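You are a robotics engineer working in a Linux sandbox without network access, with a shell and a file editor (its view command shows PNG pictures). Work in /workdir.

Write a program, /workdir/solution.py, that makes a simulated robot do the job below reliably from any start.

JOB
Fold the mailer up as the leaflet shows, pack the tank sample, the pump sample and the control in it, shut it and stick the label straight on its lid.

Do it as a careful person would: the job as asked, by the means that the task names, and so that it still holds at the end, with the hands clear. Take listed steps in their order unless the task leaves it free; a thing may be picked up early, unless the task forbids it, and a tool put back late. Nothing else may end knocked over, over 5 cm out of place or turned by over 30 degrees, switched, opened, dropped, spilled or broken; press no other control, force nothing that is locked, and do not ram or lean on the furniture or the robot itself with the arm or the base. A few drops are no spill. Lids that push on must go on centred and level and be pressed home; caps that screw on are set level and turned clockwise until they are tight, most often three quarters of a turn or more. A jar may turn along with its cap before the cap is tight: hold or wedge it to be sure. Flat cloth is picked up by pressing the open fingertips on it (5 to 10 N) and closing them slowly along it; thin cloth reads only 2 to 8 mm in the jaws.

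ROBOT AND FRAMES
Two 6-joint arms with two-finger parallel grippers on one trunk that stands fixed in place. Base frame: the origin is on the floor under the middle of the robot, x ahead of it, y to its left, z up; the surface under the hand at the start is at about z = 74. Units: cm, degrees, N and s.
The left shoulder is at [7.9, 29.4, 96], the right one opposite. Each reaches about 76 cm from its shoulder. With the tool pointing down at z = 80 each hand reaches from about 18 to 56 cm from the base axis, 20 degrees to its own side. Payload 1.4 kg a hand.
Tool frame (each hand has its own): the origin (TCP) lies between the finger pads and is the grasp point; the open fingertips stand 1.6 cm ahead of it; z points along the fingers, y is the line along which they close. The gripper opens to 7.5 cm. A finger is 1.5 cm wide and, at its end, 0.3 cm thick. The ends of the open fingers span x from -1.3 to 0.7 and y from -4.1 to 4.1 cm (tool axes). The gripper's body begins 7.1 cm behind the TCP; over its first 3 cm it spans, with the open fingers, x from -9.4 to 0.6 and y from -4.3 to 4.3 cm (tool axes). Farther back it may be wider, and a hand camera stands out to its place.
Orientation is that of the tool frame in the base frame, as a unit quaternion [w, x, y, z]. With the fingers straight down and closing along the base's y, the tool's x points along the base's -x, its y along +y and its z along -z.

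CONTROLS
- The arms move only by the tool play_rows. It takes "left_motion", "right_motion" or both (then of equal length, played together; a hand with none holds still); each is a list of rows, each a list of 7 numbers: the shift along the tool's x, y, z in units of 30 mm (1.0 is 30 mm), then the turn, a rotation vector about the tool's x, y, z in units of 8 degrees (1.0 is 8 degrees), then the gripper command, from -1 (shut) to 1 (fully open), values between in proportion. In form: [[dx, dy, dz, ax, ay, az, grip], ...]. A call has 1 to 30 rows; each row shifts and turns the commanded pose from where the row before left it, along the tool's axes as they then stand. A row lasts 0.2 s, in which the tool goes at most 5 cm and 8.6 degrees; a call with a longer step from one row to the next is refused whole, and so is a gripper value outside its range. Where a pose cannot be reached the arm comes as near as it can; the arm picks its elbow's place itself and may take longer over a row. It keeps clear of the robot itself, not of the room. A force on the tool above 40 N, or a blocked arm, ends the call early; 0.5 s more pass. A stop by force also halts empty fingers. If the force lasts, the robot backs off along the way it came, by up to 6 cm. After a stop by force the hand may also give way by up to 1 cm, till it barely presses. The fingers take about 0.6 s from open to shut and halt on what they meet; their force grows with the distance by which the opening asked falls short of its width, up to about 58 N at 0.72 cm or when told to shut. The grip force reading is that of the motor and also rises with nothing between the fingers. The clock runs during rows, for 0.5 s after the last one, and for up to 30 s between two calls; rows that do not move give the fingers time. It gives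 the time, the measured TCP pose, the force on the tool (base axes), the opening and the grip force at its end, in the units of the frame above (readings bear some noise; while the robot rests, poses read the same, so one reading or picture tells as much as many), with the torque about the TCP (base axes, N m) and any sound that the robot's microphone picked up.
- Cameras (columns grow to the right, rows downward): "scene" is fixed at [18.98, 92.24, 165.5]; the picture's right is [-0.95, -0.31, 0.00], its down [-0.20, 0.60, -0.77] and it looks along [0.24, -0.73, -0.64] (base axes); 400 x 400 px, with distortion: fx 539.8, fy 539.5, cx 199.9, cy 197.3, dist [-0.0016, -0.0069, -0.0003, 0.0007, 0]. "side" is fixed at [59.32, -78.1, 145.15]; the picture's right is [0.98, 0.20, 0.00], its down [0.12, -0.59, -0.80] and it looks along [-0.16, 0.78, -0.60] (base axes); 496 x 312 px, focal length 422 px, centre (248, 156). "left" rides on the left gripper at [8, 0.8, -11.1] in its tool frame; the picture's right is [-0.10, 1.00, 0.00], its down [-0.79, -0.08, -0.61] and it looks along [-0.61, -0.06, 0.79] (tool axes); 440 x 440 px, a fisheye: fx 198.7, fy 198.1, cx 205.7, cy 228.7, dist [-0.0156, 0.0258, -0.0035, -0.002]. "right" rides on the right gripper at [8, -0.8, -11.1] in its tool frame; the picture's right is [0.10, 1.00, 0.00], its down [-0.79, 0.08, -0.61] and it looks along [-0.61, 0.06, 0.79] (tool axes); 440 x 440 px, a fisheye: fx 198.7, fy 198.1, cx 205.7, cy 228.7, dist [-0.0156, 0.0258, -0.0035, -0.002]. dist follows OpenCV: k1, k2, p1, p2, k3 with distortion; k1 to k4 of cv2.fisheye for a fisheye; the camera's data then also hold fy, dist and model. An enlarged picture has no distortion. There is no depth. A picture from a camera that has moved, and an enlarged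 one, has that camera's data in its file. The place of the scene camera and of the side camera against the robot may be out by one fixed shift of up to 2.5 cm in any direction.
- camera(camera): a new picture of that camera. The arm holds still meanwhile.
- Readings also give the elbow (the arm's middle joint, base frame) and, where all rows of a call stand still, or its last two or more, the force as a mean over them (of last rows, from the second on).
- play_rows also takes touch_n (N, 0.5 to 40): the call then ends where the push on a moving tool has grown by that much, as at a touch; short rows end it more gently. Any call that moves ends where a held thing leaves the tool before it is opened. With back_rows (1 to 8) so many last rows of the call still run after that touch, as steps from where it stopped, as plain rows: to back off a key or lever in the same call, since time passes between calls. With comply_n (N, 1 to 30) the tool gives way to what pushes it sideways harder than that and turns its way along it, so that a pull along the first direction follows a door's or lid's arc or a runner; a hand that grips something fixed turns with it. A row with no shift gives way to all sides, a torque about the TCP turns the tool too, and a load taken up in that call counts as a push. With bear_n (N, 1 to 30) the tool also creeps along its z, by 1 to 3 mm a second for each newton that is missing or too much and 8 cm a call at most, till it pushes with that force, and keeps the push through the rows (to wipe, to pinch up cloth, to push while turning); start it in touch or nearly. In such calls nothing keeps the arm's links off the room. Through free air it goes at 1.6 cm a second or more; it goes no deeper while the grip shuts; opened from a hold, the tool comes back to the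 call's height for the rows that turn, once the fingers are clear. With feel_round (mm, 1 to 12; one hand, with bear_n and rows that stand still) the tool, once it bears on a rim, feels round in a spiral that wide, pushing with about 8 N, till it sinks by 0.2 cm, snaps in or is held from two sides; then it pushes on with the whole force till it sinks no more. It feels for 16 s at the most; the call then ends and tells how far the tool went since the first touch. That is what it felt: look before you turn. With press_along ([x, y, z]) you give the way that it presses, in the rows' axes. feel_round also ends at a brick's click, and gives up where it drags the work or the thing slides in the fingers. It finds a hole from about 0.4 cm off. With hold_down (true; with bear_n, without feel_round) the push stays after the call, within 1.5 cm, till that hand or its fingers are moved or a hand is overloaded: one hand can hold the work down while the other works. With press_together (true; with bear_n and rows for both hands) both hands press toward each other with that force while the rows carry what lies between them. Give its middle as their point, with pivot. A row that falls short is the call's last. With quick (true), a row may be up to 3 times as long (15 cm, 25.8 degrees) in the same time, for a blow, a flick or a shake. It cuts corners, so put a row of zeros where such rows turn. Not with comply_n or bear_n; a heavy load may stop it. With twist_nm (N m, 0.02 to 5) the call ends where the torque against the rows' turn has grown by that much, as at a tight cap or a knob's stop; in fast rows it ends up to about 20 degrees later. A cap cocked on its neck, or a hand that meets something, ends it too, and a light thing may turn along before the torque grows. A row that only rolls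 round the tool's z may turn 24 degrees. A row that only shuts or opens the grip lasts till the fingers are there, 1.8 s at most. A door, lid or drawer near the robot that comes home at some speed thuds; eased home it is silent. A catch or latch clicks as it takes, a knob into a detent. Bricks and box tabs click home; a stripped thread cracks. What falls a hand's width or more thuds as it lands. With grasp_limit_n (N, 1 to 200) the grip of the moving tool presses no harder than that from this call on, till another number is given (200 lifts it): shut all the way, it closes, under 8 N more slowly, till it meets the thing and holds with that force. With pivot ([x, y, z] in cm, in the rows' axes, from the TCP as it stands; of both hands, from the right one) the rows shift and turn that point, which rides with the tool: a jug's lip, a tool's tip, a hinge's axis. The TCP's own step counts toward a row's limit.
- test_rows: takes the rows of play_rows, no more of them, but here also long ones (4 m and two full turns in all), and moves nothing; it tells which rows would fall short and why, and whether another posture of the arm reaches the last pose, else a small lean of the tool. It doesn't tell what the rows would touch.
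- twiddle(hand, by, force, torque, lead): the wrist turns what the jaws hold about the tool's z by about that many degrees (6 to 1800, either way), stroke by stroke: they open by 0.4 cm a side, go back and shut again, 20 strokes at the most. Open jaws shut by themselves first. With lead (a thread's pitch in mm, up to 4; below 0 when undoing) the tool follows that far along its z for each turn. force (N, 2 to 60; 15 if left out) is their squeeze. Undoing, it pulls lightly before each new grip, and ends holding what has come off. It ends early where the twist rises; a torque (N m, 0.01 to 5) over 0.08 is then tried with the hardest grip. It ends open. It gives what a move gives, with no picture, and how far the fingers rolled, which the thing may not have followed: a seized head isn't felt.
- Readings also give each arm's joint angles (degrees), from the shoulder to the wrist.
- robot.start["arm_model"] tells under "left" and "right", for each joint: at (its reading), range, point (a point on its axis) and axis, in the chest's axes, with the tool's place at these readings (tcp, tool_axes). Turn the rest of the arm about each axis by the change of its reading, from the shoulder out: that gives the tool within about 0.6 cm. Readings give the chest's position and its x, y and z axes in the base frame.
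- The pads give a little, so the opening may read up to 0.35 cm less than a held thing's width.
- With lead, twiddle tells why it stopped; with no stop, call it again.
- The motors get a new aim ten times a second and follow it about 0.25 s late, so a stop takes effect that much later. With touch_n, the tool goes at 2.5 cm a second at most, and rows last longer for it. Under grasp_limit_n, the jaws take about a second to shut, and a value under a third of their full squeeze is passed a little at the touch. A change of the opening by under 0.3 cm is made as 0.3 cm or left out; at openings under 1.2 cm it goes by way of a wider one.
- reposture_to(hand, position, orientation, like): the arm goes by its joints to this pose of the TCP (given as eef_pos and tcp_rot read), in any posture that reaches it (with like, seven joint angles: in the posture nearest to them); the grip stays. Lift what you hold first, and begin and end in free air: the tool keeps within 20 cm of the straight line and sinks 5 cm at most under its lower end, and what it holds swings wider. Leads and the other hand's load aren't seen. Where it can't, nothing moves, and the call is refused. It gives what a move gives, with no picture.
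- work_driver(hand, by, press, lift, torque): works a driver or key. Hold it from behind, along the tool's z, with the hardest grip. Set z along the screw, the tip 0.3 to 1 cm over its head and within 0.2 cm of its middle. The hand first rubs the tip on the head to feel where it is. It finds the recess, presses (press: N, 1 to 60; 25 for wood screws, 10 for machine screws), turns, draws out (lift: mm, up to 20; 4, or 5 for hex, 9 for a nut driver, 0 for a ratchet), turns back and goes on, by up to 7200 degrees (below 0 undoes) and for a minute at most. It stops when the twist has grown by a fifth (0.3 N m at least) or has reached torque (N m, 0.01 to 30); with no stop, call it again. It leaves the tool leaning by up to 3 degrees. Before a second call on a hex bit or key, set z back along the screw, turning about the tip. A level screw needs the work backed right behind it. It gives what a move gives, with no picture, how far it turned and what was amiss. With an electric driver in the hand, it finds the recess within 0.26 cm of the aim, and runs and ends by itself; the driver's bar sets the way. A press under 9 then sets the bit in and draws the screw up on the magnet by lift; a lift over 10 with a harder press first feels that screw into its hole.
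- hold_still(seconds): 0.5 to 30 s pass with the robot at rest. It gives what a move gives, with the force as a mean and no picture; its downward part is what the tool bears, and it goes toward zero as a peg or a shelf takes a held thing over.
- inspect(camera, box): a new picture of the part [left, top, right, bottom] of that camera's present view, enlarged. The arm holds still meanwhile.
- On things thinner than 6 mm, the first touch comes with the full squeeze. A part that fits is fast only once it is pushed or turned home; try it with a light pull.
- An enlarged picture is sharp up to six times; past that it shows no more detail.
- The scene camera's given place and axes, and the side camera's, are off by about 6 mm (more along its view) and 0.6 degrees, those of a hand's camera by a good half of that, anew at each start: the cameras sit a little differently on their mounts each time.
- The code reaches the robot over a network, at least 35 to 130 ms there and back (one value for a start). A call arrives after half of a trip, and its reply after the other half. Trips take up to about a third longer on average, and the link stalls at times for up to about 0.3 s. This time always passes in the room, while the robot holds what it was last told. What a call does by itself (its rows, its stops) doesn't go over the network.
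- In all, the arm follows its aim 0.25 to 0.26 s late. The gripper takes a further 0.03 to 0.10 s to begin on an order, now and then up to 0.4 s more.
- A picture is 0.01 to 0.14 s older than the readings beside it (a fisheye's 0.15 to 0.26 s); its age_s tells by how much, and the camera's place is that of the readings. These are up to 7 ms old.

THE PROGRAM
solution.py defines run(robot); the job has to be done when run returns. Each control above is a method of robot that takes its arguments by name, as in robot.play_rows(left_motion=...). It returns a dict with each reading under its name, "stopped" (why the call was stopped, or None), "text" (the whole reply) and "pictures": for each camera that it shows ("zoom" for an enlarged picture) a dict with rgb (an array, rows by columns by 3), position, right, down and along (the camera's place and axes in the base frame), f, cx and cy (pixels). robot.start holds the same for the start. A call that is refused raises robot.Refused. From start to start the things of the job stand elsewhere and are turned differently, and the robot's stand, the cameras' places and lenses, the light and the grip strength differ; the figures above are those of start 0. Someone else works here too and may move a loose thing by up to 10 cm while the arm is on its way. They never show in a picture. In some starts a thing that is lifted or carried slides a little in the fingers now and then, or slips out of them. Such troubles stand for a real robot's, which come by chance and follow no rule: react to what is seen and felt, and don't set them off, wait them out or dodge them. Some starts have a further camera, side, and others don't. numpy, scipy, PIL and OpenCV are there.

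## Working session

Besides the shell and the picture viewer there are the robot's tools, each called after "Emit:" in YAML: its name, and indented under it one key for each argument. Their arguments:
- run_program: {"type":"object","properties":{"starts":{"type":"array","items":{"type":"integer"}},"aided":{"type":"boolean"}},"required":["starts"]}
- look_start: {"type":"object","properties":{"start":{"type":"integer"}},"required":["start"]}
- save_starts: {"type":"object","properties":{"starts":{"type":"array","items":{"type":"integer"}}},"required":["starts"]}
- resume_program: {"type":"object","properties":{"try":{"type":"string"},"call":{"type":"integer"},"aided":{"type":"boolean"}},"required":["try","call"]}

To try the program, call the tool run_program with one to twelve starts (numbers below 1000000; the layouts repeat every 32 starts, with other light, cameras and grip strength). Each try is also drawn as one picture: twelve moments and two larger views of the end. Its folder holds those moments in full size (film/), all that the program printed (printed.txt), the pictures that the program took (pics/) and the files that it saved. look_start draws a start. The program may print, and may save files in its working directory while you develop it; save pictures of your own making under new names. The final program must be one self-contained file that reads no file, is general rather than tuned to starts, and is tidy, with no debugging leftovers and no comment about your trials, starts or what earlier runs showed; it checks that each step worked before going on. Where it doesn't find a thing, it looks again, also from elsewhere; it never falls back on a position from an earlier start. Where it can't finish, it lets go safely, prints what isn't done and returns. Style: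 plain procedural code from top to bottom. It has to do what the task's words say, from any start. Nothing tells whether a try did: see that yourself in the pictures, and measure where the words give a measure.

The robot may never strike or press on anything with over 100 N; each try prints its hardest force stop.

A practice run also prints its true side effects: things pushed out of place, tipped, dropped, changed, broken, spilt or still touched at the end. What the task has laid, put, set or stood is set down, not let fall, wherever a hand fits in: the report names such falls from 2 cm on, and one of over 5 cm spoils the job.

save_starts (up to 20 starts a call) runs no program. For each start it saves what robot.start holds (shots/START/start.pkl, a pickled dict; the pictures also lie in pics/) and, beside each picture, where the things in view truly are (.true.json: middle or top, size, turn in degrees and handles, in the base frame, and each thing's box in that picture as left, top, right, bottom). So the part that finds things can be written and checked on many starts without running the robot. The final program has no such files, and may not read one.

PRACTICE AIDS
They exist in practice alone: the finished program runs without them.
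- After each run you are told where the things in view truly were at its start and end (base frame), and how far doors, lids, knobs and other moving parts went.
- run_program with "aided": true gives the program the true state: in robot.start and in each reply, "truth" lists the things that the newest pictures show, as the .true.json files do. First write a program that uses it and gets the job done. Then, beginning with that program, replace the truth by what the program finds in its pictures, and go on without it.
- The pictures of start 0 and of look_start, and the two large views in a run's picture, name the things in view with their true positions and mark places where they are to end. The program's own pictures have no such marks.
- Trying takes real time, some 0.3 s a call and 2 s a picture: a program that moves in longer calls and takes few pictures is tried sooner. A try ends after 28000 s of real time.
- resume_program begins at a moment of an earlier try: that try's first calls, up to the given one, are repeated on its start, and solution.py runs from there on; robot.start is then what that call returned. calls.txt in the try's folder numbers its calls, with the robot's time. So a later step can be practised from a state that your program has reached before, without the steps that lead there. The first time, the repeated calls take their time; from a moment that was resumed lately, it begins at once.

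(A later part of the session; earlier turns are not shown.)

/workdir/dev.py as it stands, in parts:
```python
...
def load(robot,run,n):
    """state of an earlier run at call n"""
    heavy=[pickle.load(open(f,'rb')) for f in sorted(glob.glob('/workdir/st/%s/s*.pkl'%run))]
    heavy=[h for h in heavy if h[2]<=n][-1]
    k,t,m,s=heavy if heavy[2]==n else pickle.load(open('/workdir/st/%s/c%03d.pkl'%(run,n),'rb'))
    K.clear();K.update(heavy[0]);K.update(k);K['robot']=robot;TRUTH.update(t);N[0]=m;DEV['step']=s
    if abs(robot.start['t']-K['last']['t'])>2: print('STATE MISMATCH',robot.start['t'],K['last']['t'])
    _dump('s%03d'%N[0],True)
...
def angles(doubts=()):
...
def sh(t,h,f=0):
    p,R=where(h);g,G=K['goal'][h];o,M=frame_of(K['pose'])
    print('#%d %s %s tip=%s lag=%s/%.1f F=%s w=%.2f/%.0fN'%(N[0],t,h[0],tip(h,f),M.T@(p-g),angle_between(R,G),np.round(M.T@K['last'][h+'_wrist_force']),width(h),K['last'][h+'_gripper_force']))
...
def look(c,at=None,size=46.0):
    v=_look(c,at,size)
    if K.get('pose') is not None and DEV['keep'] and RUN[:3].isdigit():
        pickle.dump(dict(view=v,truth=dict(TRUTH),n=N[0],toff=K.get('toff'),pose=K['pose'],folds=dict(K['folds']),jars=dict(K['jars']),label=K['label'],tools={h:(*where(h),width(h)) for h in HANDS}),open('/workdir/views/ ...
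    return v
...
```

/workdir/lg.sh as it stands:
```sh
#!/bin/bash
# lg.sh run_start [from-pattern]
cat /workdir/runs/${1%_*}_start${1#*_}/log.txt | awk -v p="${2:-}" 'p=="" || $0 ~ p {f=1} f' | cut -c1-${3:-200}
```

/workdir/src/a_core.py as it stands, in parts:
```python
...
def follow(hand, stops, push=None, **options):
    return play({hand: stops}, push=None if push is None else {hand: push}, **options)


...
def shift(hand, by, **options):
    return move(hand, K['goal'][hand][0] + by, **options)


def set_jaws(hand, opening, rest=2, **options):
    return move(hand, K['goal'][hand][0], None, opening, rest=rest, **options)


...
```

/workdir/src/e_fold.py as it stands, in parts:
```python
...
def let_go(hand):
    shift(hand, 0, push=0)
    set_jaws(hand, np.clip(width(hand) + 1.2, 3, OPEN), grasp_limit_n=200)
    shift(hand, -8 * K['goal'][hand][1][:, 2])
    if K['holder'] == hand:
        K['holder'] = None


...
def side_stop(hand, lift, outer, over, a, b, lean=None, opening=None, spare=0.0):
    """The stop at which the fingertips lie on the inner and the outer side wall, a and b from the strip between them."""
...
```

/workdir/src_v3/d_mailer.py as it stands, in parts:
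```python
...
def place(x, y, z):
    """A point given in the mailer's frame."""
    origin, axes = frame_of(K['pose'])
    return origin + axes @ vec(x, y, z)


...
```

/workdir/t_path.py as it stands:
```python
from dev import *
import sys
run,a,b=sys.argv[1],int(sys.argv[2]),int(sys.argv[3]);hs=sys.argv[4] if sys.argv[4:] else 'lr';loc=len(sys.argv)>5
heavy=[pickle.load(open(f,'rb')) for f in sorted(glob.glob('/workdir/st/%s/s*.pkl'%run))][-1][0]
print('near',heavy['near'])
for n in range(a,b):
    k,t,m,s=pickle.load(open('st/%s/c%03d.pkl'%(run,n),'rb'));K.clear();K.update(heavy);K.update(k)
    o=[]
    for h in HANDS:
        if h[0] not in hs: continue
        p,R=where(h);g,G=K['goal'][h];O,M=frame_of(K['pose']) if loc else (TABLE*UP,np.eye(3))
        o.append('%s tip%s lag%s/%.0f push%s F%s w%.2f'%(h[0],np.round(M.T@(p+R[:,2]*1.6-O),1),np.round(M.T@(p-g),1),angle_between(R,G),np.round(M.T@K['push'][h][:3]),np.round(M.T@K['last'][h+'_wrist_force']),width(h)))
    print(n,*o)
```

```bash
cd /workdir; python3 t_path.py 112_1 230 242 r loc | cut -c1-200; python3 t_path.py 112_0 169 186 r loc | cut -c1-200;  python3 t_path.py 112_12 178 186 r loc | cut -c1-200; python3 t_path.py 112_29 163 170 r loc | cut -c1-200
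```

```text
near 24.881840522540738
230 r tip[2.3 -9.6 2] lag[0.3 -0.1 0]/0 push[0 0 0] F[2 -3 2] w0.00
231 r tip[2 -8.6 3.1] lag[-0.1 -0.3 -0.5]/0 push[-1 1 -1] F[3 -3 0] w0.00
232 r tip[2.2 -7.1 4.1] lag[0.2 -0.2 -0.3]/1 push[1 2 3] F[-2 1 -1] w0.00
233 r tip[2.3 -5.4 5] lag[0.3 0 0.3]/0 push[1 2 3] F[2 -4 0] w0.00
234 r tip[2.4 -4.8 4.2] lag[0.4 -0.7 -0.4]/2 push[-2 4 -1] F[3 -7 1] w0.00
235 r tip[2.3 -3.8 3.5] lag[0.2 -0.9 -0.6]/2 push[-3 4 -3] F[5 -9 3] w0.00
236 r tip[2.2 -2.7 2.8] lag[0.2 -0.9 -0.3]/2 push[-2 5 -4] F[2 -6 6] w0.00
237 r tip[2.2 -2.1 2.3] lag[0.1 -0.9 0]/2 push[-2 5 -6] F[4 -11 9] w0.00
238 r tip[2.2 -2 2.3] lag[0.2 -0.8 0]/2 push[-3 9 -9] F[4 -13 10] w0.00
239 r tip[2.2 -1.9 2.3] lag[0.2 -0.8 0]/2 push[-3 9 -9] F[2 -8 9] w0.00
240 r tip[2.1 -7.2 4] lag[0.1 0 -0.3]/0 push[0 0 0] F[-2 2 -1] w0.00
241 r tip[3.6 -9.7 10.4] lag[-0.1 0.2 -0.1]/0 push[0 0 0] F[1 -1 -2] w0.00
near 25.455962920926183
169 r tip[2.2 -9.2 2.7] lag[0.2 -0.2 -0.1]/0 push[0 0 0] F[3 -3 -1] w0.00
170 r tip[2.3 -7.8 3.6] lag[0.2 -0.2 -0.5]/0 push[-1 1 -1] F[-3 2 -3] w0.00
171 r tip[2.3 -6.5 4.3] lag[0.3 -0.4 -0.3]/1 push[-1 2 1] F[2 -3 -1] w0.00
172 r tip[2.3 -5.4 4.3] lag[0.3 -0.6 -0.4]/1 push[-2 3 0] F[3 -4 0] w0.00
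173 r tip[2.3 -4.2 3.9] lag[0.3 -0.7 -0.5]/2 push[-3 4 -1] F[7 -8 2] w0.00
174 r tip[2.3 -2.9 3.4] lag[0.2 -0.6 -0.3]/1 push[-3 5 -3] F[3 -6 3] w0.00
175 r tip[2.2 -2.2 2.8] lag[0.2 -0.9 0.2]/2 push[-4 5 -5] F[5 -9 8] w0.00
176 r tip[2.2 -2.1 2.6] lag[0.2 -0.9 0.3]/2 push[-5 8 -9] F[4 -6 10] w0.00
177 r tip[2.2 -2 2.5] lag[0.2 -0.8 0.2]/2 push[-4 8 -10] F[6 -13 11] w0.00
178 r tip[2.3 -1.9 2.5] lag[0.2 -0.7 0.2]/2 push[-4 8 -11] F[2 -8 11] w0.00
179 r tip[2.3 -1.8 2.5] lag[0.2 -0.7 0.2]/2 push[-4 8 -11] F[6 -11 9] w0.00
180 r tip[2.3 -1.8 2.4] lag[0.3 -0.6 0.1]/2 push[-4 8 -11] F[2 -8 12] w0.00
181 r tip[2.3 -1.8 2.4] lag[0.2 -0.6 0.1]/2 push[-4 8 -11] F[3 -6 12] w0.00
182 r tip[2.3 -1.8 2.4] lag[0.2 -0.6 0.1]/2 push[-4 8 -11] F[2 -7 10] w0.00
183 r tip[2.2 -1.7 2.4] lag[0.2 -0.6 0.1]/2 push[-4 8 -11] F[3 -8 11] w0.00
184 r tip[2.2 -1.7 2.4] lag[0.2 -0.5 0]/1 push[-4 8 -11] F[2 -6 9] w0.00
185 r tip[2.1 -7.2 3.9] lag[0.1 0 -0.3]/1 push[0 0 0] F[-4 5 -3] w0.00
near 26.488311366262266
178 r tip[2.2 -4 4.1] lag[0.2 -0.6 -0.3]/1 push[-1 2 -2] F[0 -2 3] w0.00
179 r tip[2.1 -2.8 3.4] lag[0.1 -0.6 -0.2]/1 push[-1 2 -4] F[3 -6 3] w0.00
180 r tip[2 -2.1 2.8] lag[0 -0.8 0.3]/1 push[-1 3 -5] F[3 -7 9] w0.00
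181 r tip[2.1 -1.8 2.6] lag[0.1 -0.7 0.3]/2 push[-2 6 -9] F[5 -9 10] w0.00
182 r tip[2.1 -1.8 2.5] lag[0.1 -0.6 0.2]/2 push[-2 7 -12] F[3 -8 11] w0.00
183 r tip[2.1 -1.7 2.5] lag[0.1 -0.5 0.1]/1 push[-2 7 -12] F[2 -6 11] w0.00
184 r tip[2.1 -1.6 2.4] lag[0.1 -0.5 0.1]/1 push[-2 7 -12] F[3 -7 10] w0.00
185 r tip[2 -7.1 4.1] lag[0 0 -0.2]/0 push[0 0 0] F[-1 3 2] w0.00
near 27.820735300347234
163 r tip[2.3 -4.7 3.5] lag[0.3 -1.1 -0.9]/3 push[-3 4 -4] F[3 -7 1] w0.00
164 r tip[2.3 -3.7 3.2] lag[0.2 -1.1 -0.6]/3 push[-3 5 -4] F[3 -9 3] w0.00
165 r tip[2.1 -2.5 2.4] lag[0.1 -1 -0.5]/2 push[-4 6 -7] F[5 -9 5] w0.00
166 r tip[2.1 -2.4 2.3] lag[0.1 -1.2 0]/2 push[-4 7 -9] F[5 -10 7] w0.00
167 r tip[2.2 -2.2 2.2] lag[0.2 -1 -0.1]/2 push[-4 9 -10] F[0 -5 10] w0.00
168 r tip[2.2 -2.2 2.2] lag[0.2 -1 -0.1]/2 push[-4 9 -10] F[2 -6 9] w0.00
169 r tip[2.2 -7.3 4] lag[0.2 -0.1 -0.3]/1 push[0 0 0] F[-2 3 -1] w0.00
```

```bash
cd /workdir; cat > solution.py <<'E'
import sys; sys.path.insert(0,'/workdir')
from dev import *
def see(t):
    for c in ('side',): look(c,place(8,0,3),18)
    DEV['shown']={};sh(t,'right');angles()
def run(robot):
    load(robot,'112_1',282);hand='right'
    follow(hand,[side_stop(hand,0,90,100,3,2.5),side_stop(hand,0,90,115,1.8,4)],speed=1,turning=4,push=-4*UP,rest=1);see('on edge')
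    for f in (10,18,24):
        shift(hand,0,push=-f*UP,rest=10);see(f)
    shift(hand,0,push=-4*UP)
    for a, b in ((115, 135), (135, 155), (155, 180)):
        follow(hand, [side_stop(hand, 0, 90, over, 4, 3.8) for over in np.linspace(a, b, 4)[1:]], speed=1, turning=4,
               push=-(3 + 4 * sin(b)) * UP, rest=1)
        see(b)
    set_jaws(hand, 0, grasp_limit_n=10, rest=4);see('shut')
    set_jaws(hand, 0, grasp_limit_n=30, rest=4);see('shut30')
    for lean in (-20,-28,-12):
        follow(hand,[side_stop(hand,0,90,180,4,3.8,lean,0)],push=-10*UP,turning=3,rest=3);see(lean)
    let_go(hand);see('free')
E
```

```text
(no output)
```

Emit:
resume_program:
  try: "112_start1"
  call: 282
  aided: true

```text
start 1: the program ran to its end; ended at 468 s after 32 calls; force stops 0; side effects: lab box back is still touched; lab box lid is still touched; lab box left dust is still touched; lab box left back ear is still touched; picture: runs/114_start1/film.png
truly, at the start (base frame, cm): mailer middle [50.8, -9.8, 74.1], turned 74.0 degrees; tank sample middle [50.9, 18.1, 75.7], turned 72.0 degrees; mailer inside top [50.4, -9.7, 74.3], turned 74.0 degrees; pump sample middle [48.7, 26.4, 75.7], turned -85.0 degrees; control middle [58.1, 19.2, 75.7], turned -99.0 degrees; label middle [55.6, -37.4, 81.5], turned -83.0 degrees; mailer left lid wing middle [32.8, -14.9, 74.1], turned to 0.0 degrees (shut 90.0, open 0.0); mailer left back ear middle [40.3, -18.0, 74.1], turned to 0.0 degrees (shut 90.0, open 0.0); red lead middle [43.4, 56.0, 74.2]; mailer lid middle [35.5, -5.4, 74.1], turned to -0.0 degrees (shut 90.0, open 0.0); mailer left outer wall middle [47.6, -21.1, 74.1], turned to -0.0 degrees (shut 90.0, open 0.0); mailer back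 wall middle [43.1, -7.6, 74.1], turned to -0.0 degrees (shut 90.0, open 0.0); mailer left wall top middle [46.7, -24.2, 74.1], turned to -0.0 degrees (shut 90.0, open 0.0); white lead middle [43.4, 44.0, 74.2]; mailer left inner wall middle [45.8, -27.3, 74.1], turned to -0.0 degrees (shut 90.0, open 0.0); mailer tuck flap middle [28.3, -3.4, 74.1], turned to -0.0 degrees (shut 90.0, open 0.0)
truly, at the end (base frame, cm): mailer middle [42.2, -1.3, 74.2], turned -84.0 degrees; tank sample middle [41.4, 31.6, 75.7], turned 71.0 degrees; mailer inside top [42.6, -1.2, 74.3], turned -84.0 degrees; pump sample middle [48.7, 26.4, 75.7], turned -85.0 degrees; control middle [59.2, 31.3, 75.7], turned -99.0 degrees; label middle [55.6, -37.4, 81.5], turned -83.0 degrees; mailer left back ear middle [46.1, 10.0, 76.9], turned to 2.5 degrees (shut 90.0, open 0.0); mailer left lid wing middle [46.4, 9.1, 85.0], turned to 1.7 degrees (shut 90.0, open 0.0); mailer right wall top middle [43.1, -9.7, 80.0], turned to 89.7 degrees (shut 90.0, open 0.0); mailer right front ear middle [40.1, -10.1, 77.0], turned to 89.4 degrees (shut 90.0, open 0.0); mailer left outer wall middle [40.9, 10.4, 74.2], turned to 0.8 degrees (shut 90.0, open 0.0); mailer right inner wall middle [43.1, -9.4, 77.1], turned to 89.5 degrees (shut 90.0, open 0.0); mailer right outer wall middle [43.1, -10.1, 77.1], turned to 89.5 degrees (shut 90.0, open 0.0); mailer back wall middle [47.4, -0.7, 77.1], turned to 88.1 degrees (shut 90.0, open 0.0); mailer front wall middle [37.0, -1.8, 77.0], turned to 88.0 degrees (shut 90.0, open 0.0); mailer left wall top middle [40.6, 13.6, 74.2], turned to 0.4 degrees (shut 90.0, open 0.0)
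truly, parts that move: mailer left lid wing turns from 90 (shut) to 0 (open) degrees: 0 at the start, 0 to 2.2 on the way, 1.7 at the end; mailer left back ear turns from 90 (shut) to 0 (open) degrees: 0 at the start, 0 to 3.2 on the way, 2.5 at the end; mailer lid turns from 90 (shut) to 0 (open) degrees: -0 at the start, -0 to -0 on the way, -0 at the end; mailer left outer wall turns from 90 (shut) to 0 (open) degrees: -0 at the start, -0 to 0.9 on the way, 0.8 at the end; mailer back wall turns from 90 (shut) to 0 (open) degrees: -0 at the start, -0 to 88.1 on the way, 88.1 at the end; mailer left wall top turns from 90 (shut) to 0 (open) degrees: -0 at the start, -0 to 0.4 on the way, 0.4 at the end; mailer left inner wall turns from 90 (shut) to 0 (open) degrees: -0 at the start, -0 to -0 on the way, -0 at the end; mailer tuck flap turns from 90 (shut) to 0 (open) degrees: -0 at the start, -0 to -0 on the way, -0 at the end
 F=[-1 -2 4] w=4.42/1N
   #284 [41.5 -1.6 -84] err [-0.2 -0.6 -0.2]   ~fr=82 bk=88 RfrE=89 RbkE=89 Router=89 Rtop=74 Rinner=34
#286 10 r tip=[7.83 0.08 3.25] lag=[0.07 0.07 -0.57]/0.7 F=[0 -2 6] w=4.45/2N
   #286 [41.5 -1.6 -84] err [-0.2 -0.6 -0.2]   ~fr=82 bk=88 RfrE=89 RbkE=89 Router=88 Rtop=87 Rinner=37
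#288 18 r tip=[7.7 0.09 2.85] lag=[-0.05 0.09 -0.97]/1.0 F=[1 -3 17] w=4.51/7N
   #288 [41.5 -1.6 -84] err [-0.2 -0.6 -0.2]   ~fr=82 bk=88 RfrE=89 RbkE=89 Router=88 Rtop=92 Rinner=33
#290 24 r tip=[7.55 0.08 2.59] lag=[-0.18 0.08 -1.25]/1.3 F=[3 -8 25] w=4.66/15N
   #290 [41.5 -1.6 -84] err [-0.2 -0.6 -0.2]   ~fr=82 bk=88 RfrE=89 RbkE=89 Router=88 Rtop=93 Rinner=34
#293 135 r tip=[7.37 -0.65 1.68] lag=[0.27 -0.61 -1.12]/1.7 F=[0 2 1] w=3.90/0N
   #293 [41.5 -1.6 -84] err [-0.2 -0.6 -0.2]   fr=84 bk=88 RfrE=89 RbkE=89 Router=89 Rtop=94 Rinner=57
#295 155 r tip=[7.47 -0.69 1.65] lag=[-0.14 -0.66 -0.68]/1.7 F=[0 -2 2] w=2.64/1N
   #295 [41.5 -1.7 -84] err [-0.2 -0.5 -0.2]   fr=85 bk=88 RfrE=90 RbkE=89 Router=89 Rtop=94 Rinner=66
   ! 296 stopped in row 6 (right hand): the held thing left the tool; the commanded pose is now the measured one
   ! 299 heard: click
#300 180 r tip=[8.22 -0.52 1.76] lag=[-0.19 -0.48 -0.27]/3.9 F=[8 -7 5] w=1.31/25N
   #300 [41.7 -1.7 -83] err [-0.4 -0.5 -1.2]   fr=84 bk=88 RfrE=90 RbkE=90 Router=90 Rtop=81 Rinner=99
#302 shut r tip=[8.21 -0.56 1.78] lag=[-0.21 -0.52 -0.25]/3.7 F=[3 -1 4] w=1.34/15N
   #302 [41.7 -1.7 -84] err [-0.4 -0.5 -0.2]   fr=84 bk=88 RfrE=90 RbkE=90 Router=90 Rtop=81 Rinner=99
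#304 shut30 r tip=[8.22 -0.55 1.78] lag=[-0.2 -0.51 -0.25]/3.7 F=[3 -3 5] w=1.31/28N
   #304 [41.7 -1.7 -84] err [-0.4 -0.5 -0.2]   fr=84 bk=88 RfrE=90 RbkE=90 Router=90 Rtop=81 Rinner=99
#306 -20 r tip=[7.97 -0.26 1.59] lag=[0.03 -0.21 -0.31]/4.8 F=[7 -2 13] w=1.90/30N
   #306 [42.1 -1.2 -84] err [-0.8 -1 -0.2]   fr=84 bk=88 LbkE=3 RfrE=90 RbkE=90 Router=90 Rtop=93 Rinner=87
#308 -28 r tip=[8.13 -0.34 1.49] lag=[0.19 -0.28 -0.39]/5.4 F=[10 -4 12] w=2.58/31N
   #308 [42.1 -1.2 -84] err [-0.8 -1 -0.2]   fr=85 bk=88 LbkE=3 RfrE=90 RbkE=90 Router=90 Rtop=94 Rinner=86
#310 -12 r tip=[7.81 -0.22 1.35] lag=[-0.17 -0.2 -0.59]/2.4 F=[1 -1 9] w=1.50/27N
   #310 [42.1 -1.2 -84] err [-0.8 -1 -0.2]   fr=85 bk=88 LbkE=3 RfrE=90 RbkE=90 Router=90 Rtop=93 Rinner=88
#314 free r tip=[6.54 -4.22 8.26] lag=[-0.06 0.14 -0.26]/0.2 F=[-3 3 -2] w=3.02/0N
   #314 [42.2 -1.3 -84] err [-0.9 -0.9 -0.2]   fr=88 bk=88 RfrE=89 RbkE=89 Router=90 Rtop=90 Rinner=90
```

```bash
cd /workdir; RAW=1 python3 showv.py 4 330 112_0_207_r 112_0_221_r 112_0_273_l 112_0_282_l 112_12_207_r 112_12_220_r 112_29_258_l 112_29_267_l
```

```text
(no output)
```

View /workdir/v/a.png

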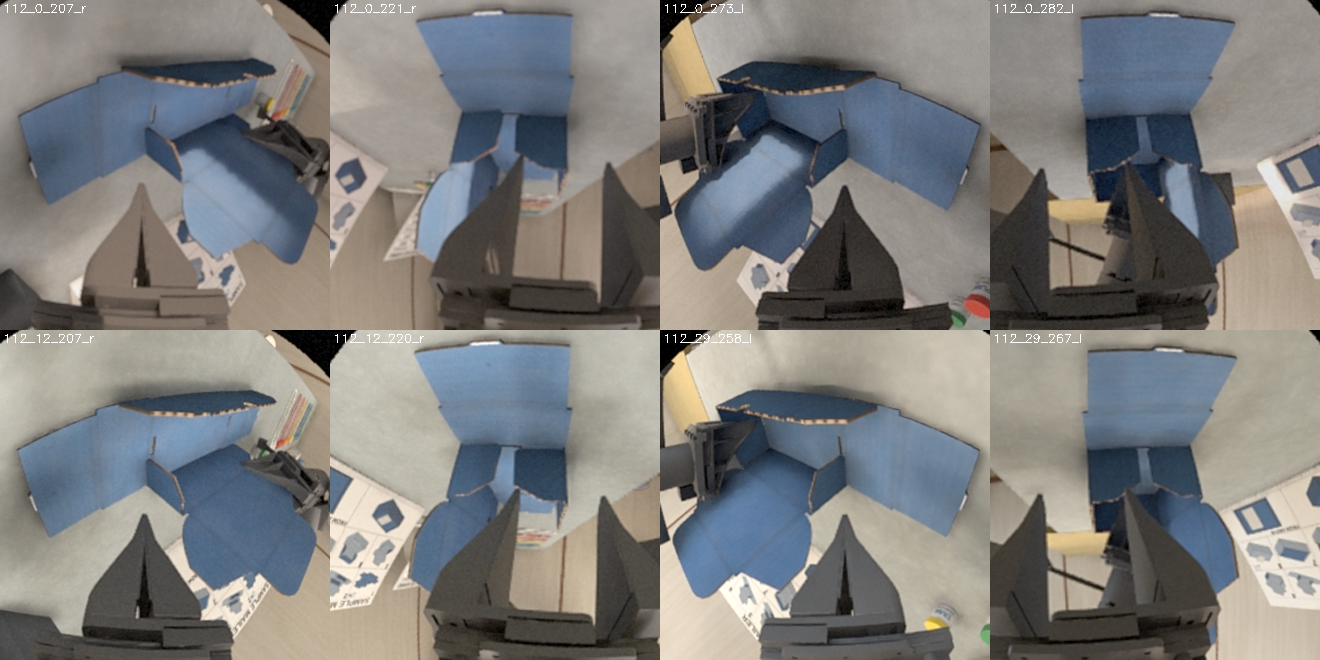

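```bash
cd /workdir; ./lg.sh 112_14 '== 1' 170 | head -60; ./lg.sh 112_1 '== 2' 120 | head -22
```

```text
== 1 find_things call 35 t=57 wall=100
   #41 label [37.33 -27.59 -77.01] err [0.3 0.09 -0.12]
   #41 tank sample [64.07 19.75] err [-0.36 0.03]
   #41 pump sample [48.11 33] err [-0.22 -0.12]
   #41 control [35.02 22.65] err [-0.11 0.04]
   w[39 4 -90] p[34.5 4 -105] r[33 14 -65] l[40.5 -2 -95] l[40.5 0 -90]
== 2 lift_front_wall call 41 t=64 wall=127
   #44 [51.2 4.2 103] err [-0.1 0 0]   ~fr=0(-2)
   #46 tank sample [64.44 19.77] err [0.01 0.06]
   #56 pump sample [48.19 33.17] err [-0.14 0.05]
   #66 control [35.05 22.58] err [-0.08 -0.03]
   #81 [51.2 4.2 103] err [0 0 0]  
   #89 [46.7 3.7 52] err [0.1 0 -0.2]   fr=0(-0)
   #96 [46.7 3.7 52] err [0 0 -0.1]  
   ! 99 stopped in row 8 (right hand): the force on the tool passed its limit at 40 N (the readings are from after the stop); the commanded pose is now the measured one
TROUBLE 101 the left and the right hand was stopped (stopped in row 8 (right hand): the force on the tool passed its limit at 40 N (the readings are from after the stop);
   #113 [46.2 3.6 15] err [0 0 -0.2]   ~fr=0(-1)
   #119 [46.2 3.6 15] err [0 0 -0.3]  
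   #127 [42.4 0.7 -20] err [0.1 0.1 0]   fr=0(-1)
   #134 [42.4 0.7 -20] err [0.1 0 -0.1]  
   #142 [38.4 3.5 -53] err [0 0.1 0.1]   fr=0(-1)
   #149 [38.4 3.5 -53] err [0 -0.1 0.4]  
   #157 [35.9 3.9 -79] err [0.1 0 0.1]   fr=0(-1)
   #164 [35.9 3.9 -79] err [0.1 -0.1 0.3]  
   #172 [35.6 3.9 -94] err [0.1 0 -0.2]   ~fr=0(-1)
   #179 [35.6 3.9 -94] err [0.1 0 -0.1]  
   #187 [35.5 4 -98] err [0.1 0 -0.1]   ~fr=0(-1)
   #194 [35.5 4 -98] err [0.1 0 -0.1]  
   #202 [35.3 4 -99] err [0.1 0 -0.2]   ~fr=0(-1)
   #213 [35.4 4 -99] err [0 0 -0.2]   fr=5(2)
   ! 218 stopped in row 7 (right hand): the force on the tool passed its limit at 40 N (the readings are from after the stop); the commanded pose is now the measured one
TROUBLE 220 the right hand was stopped (stopped in row 7 (right hand): the force on the tool passed its limit at 40 N (the readings are from after the stop); the commande
   ! 223 left hand out of reach, approached as far as the arm can: row 2 (row 2: joint 4 at its end (1 is at the shoulder); short by 1.2 cm and 0.0 degrees)
   #230 [35.4 4 -99] err [0 0 -0.2]  
    fail
== 2 lift_front_wall call 41 t=63 wall=102
   #45 [50.8 -9.8 74] err [0 -0.1 0]   ~fr=0(-0)
   #52 [50.8 -9.8 74] err [0 0 0.1]  
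   #60 [48.6 -12.1 36] err [0 0 -0.1]   ~fr=0(0)
   #62 tank sample [51.78 18.64] err [-0.13 0.05]
   #77 [48.6 -12.1 36] err [0 0.1 -0.1]  
   #85 [45.4 -9.3 -5] err [-0.2 0.1 -0.5]   ~fr=0(0)
   #94 [45.4 -9.3 -5] err [0 0 0.2]  
   #102 [40.1 -7.5 -35] err [-0.5 0.4 -1.7] q96/56  fr=0(-0)
   #109 [40.1 -7.5 -35] err [0 -0.1 0.4]  
   #117 [35.6 -5.2 -63] err [0 0.1 -0.1]   fr=0(-0)
   #124 [35.6 -5.2 -63] err [0 0 0.2]  
   #132 [34 -1.9 -82] err [0 -0.1 -0.1]   ~fr=0(-0)
   #143 [34.1 -1.9 -82] err [0 -0.1 0.1]   fr=5(5)
   #153 [33.9 -1.9 -82] err [0 -0.1 0]   fr=12(11)
   #163 [34.1 -1.8 -82] err [0 -0.2 0.3]   fr=19(19)
   #173 [34.3 -1.8 -82] err [0 -0.1 0.5]   fr=25(24)
   #183 [34.5 -1.7 -82] err [0 -0.2 0.5]   fr=30(29)
   #193 [35 -1.7 -80] err [0 -0.1 -0.4]   fr=55(55)
== 3 raise_back_wall call 193 t=275 wall=531
   #195 control [58.81 19.66] err [-0.31 -0.03]
   #208 [35 -1.7 -80] err [0 -0.1 -0.4]   fr=55(55) bk=0(0)
```

```bash
cd /workdir; python3 t_path.py 112_14 96 102 lr | cut -c1-200; python3 t_path.py 112_14 180 186 lr | cut -c1-200; python3 t_path.py 112_14 203 221 r loc | cut -c1-200; python3 t_path.py 112_1 133 150 r loc | cut -c1-200; grep -n "^ *9[89] \|^ *21[78] " runs/112_start14/calls.txt | cut -c1-200
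```

```text
near 23.32690780518592
96 l tip[34.8 16.9 4.2] lag[-0.2 0.2 -0.3]/1 push[0 0 0] F[2 0 0] w0.00 r tip[38.6 -5.7 4.6] lag[-0.1 -0.5 0.1]/0 push[0 0 0] F[-3 -4 1] w0.00
97 l tip[35.1 16.7 0.6] lag[0.1 0 0.1]/0 push[0 0 0] F[0 0 2] w0.00 r tip[39 -5.3 0.7] lag[0.3 -0.1 0.2]/0 push[0 0 0] F[0 -1 2] w0.00
98 l tip[34.8 16.8 0.3] lag[-0.1 0 -0.2]/0 push[0 0 -7] F[0 0 9] w0.00 r tip[38.7 -5.4 0.4] lag[0 -0.1 -0.1]/0 push[0 0 -7] F[1 1 6] w0.00
99 l tip[48.8 19.1 0.6] lag[0 0 0]/0 push[0 0 0] F[2 -1 0] w0.00 r tip[29.6 7.1 0.4] lag[0 0 0]/0 push[0 0 0] F[0 1 0] w0.00
100 l tip[48.7 19.1 0.5] lag[-0.1 0 0]/0 push[0 0 0] F[-1 -1 0] w0.00 r tip[29.6 7.1 0.3] lag[0 0 0]/0 push[0 0 0] F[1 0 0] w0.00
101 l tip[48.8 19.1 0.6] lag[0 0 0]/0 push[0 0 0] F[-1 -1 0] w0.00 r tip[29.6 7 0.3] lag[0 0 0]/0 push[0 0 0] F[-1 -1 0] w0.00
near 23.32690780518592
180 l tip[35.6 15.6 0.7] lag[0 0.1 0.2]/0 push[0 0 0] F[0 0 2] w0.00 r tip[34 -7.5 0.7] lag[0.1 0 0.2]/0 push[0 0 0] F[0 0 2] w0.00
181 l tip[35.3 15.7 0.3] lag[-0.2 0.2 -0.2]/0 push[0 0 -7] F[-1 1 8] w0.00 r tip[33.9 -7.7 0.4] lag[0 -0.2 -0.1]/0 push[0 0 -7] F[-3 -3 7] w0.00
182 l tip[36.3 15.8 0.3] lag[-1.1 0.6 -0.1]/3 push[3 -1 -7] F[-5 3 7] w0.00 r tip[32.6 -7.1 0.3] lag[1 0 -0.2]/2 push[-4 1 -7] F[5 -3 8] w0.00
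183 l tip[37.3 15.2 10.2] lag[-0.2 0 -0.3]/1 push[0 0 0] F[0 0 -1] w0.00 r tip[31.5 -7.4 10] lag[0 -0.3 -0.5]/0 push[0 0 0] F[3 2 -1] w0.00
184 l tip[37.3 15.2 10.2] lag[-0.2 0 -0.3]/1 push[0 0 0] F[0 0 -1] w0.00 r tip[31.5 -7.4 10] lag[0 -0.3 -0.5]/0 push[0 0 0] F[3 2 -1] w0.00
185 l tip[37.3 15.2 10.2] lag[-0.2 0 -0.3]/1 push[0 0 0] F[0 0 -1] w0.00 r tip[31.5 -7.4 10] lag[0 -0.3 -0.5]/0 push[0 0 0] F[3 2 -1] w0.00
near 23.32690780518592
203 r tip[11.7 -1.1 10] lag[0.2 0 -0.5]/1 push[0 0 0] F[0 0 -1] w0.00
204 r tip[3.5 -7.6 1.9] lag[0 -0.1 0.3]/1 push[0 0 0] F[4 -2 1] w7.50
205 r tip[3.4 -7.5 1.1] lag[-0.1 0 0.3]/1 push[0 0 0] F[0 0 1] w7.50
206 r tip[3.7 -7.7 -0.1] lag[0.2 -0.2 -0.2]/1 push[0 0 -16] F[1 -1 16] w7.50
207 r tip[3.7 -7.5 -0.1] lag[0.2 -0.2 -0.2]/1 push[0 0 -16] F[0 -1 15] w7.05
208 r tip[3.7 -7.4 1] lag[0.2 -0.3 -0.3]/2 push[0 0 -23] F[0 -3 20] w6.63
209 r tip[3.8 -7.9 8.5] lag[0.1 0.1 -0.4]/0 push[0 0 0] F[-2 1 0] w7.50
210 r tip[3.8 -7.9 8.5] lag[0.1 0.1 -0.4]/0 push[0 0 0] F[-2 1 0] w7.50
211 r tip[3.8 -7.9 8.5] lag[0.1 0.1 -0.4]/0 push[0 0 0] F[-2 1 0] w7.50
212 r tip[3.8 -7.9 8.5] lag[0.1 0.1 -0.4]/0 push[0 0 0] F[-2 1 0] w7.50
213 r tip[3.8 -7.9 8.5] lag[0.1 0.1 -0.4]/0 push[0 0 0] F[-2 1 0] w7.50
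214 r tip[3.3 -7.5 1.8] lag[-0.1 0 0.1]/0 push[0 0 0] F[1 -1 2] w7.50
215 r tip[3.3 -7.6 1.1] lag[-0.2 -0.1 0.3]/0 push[0 0 0] F[1 0 1] w7.50
216 r tip[3.7 -7.8 -0.1] lag[0.2 -0.3 -0.2]/1 push[0 0 -16] F[4 -3 16] w7.50
217 r tip[3.7 -7.7 -0.1] lag[0.2 -0.4 -0.2]/1 push[0 0 -16] F[3 -4 15] w6.57
218 r tip[4 -7.8 1.2] lag[0 0 0]/0 push[0 0 0] F[0 -1 0] w6.09
219 r tip[3.7 -7.6 1.1] lag[-0.3 0.1 -0.1]/1 push[0 0 0] F[0 0 2] w6.09
220 r tip[3.9 -7.8 1.1] lag[0 0 0]/0 push[0 0 0] F[-7 4 -3] w6.09
near 24.881840522540738
133 r tip[9.6 -2.1 10.3] lag[-0.2 -0.1 -0.2]/0 push[0 0 0] F[1 1 -1] w0.00
134 r tip[3.4 -7.5 1.8] lag[0 0 0.2]/0 push[0 0 0] F[0 0 1] w7.50
135 r tip[3.4 -7.5 0.9] lag[-0.1 0 0.1]/0 push[0 0 0] F[4 -4 2] w7.50
136 r tip[3.6 -8 0] lag[0.1 -0.5 -0.1]/1 push[0 0 -16] F[1 -1 15] w7.49
137 r tip[3.7 -7.6 0] lag[0.2 -0.3 -0.1]/1 push[0 0 -16] F[-4 0 15] w6.58
138 r tip[3.7 -7.6 1.1] lag[0.1 -0.5 -0.2]/1 push[0 0 -23] F[-1 -2 20] w5.98
139 r tip[3.5 -8.5 8.9] lag[-0.2 0 -0.2]/0 push[0 0 0] F[-1 1 -1] w7.49
140 r tip[3.5 -8.5 8.9] lag[-0.2 0 -0.2]/0 push[0 0 0] F[-1 1 -1] w7.49
141 r tip[3.5 -8.5 8.9] lag[-0.2 0 -0.2]/0 push[0 0 0] F[-1 1 -1] w7.49
142 r tip[3.5 -8.5 8.9] lag[-0.2 0 -0.2]/0 push[0 0 0] F[-1 1 -1] w7.49
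143 r tip[3.4 -8.6 8.9] lag[-0.2 0 -0.2]/0 push[0 0 0] F[-1 1 -1] w7.49
144 r tip[3.2 -7.5 2] lag[-0.3 0 0.3]/0 push[0 0 0] F[-1 -1 2] w7.49
145 r tip[3.2 -7.4 1.2] lag[-0.3 0.1 0.3]/0 push[0 0 0] F[2 -1 2] w7.49
146 r tip[3.7 -8.2 0.1] lag[0.2 -0.7 -0.1]/2 push[0 0 -16] F[0 -3 19] w7.46
147 r tip[3.7 -7.8 0] lag[0.2 -0.5 -0.2]/1 push[0 0 -16] F[4 -3 19] w6.37
148 r tip[3.6 -6.5 1.4] lag[0.1 0 -0.9]/1 push[0 0 -23] F[-4 6 16] w3.70
149 r tip[3.5 -8.7 8.8] lag[-0.1 0.1 -0.3]/0 push[0 0 0] F[-4 4 0] w7.50
98:98 167.6 s play_rows
99:99 170.3 s play_rows
217:217 339.7 s play_rows
218:218 341.8 s play_rows
```

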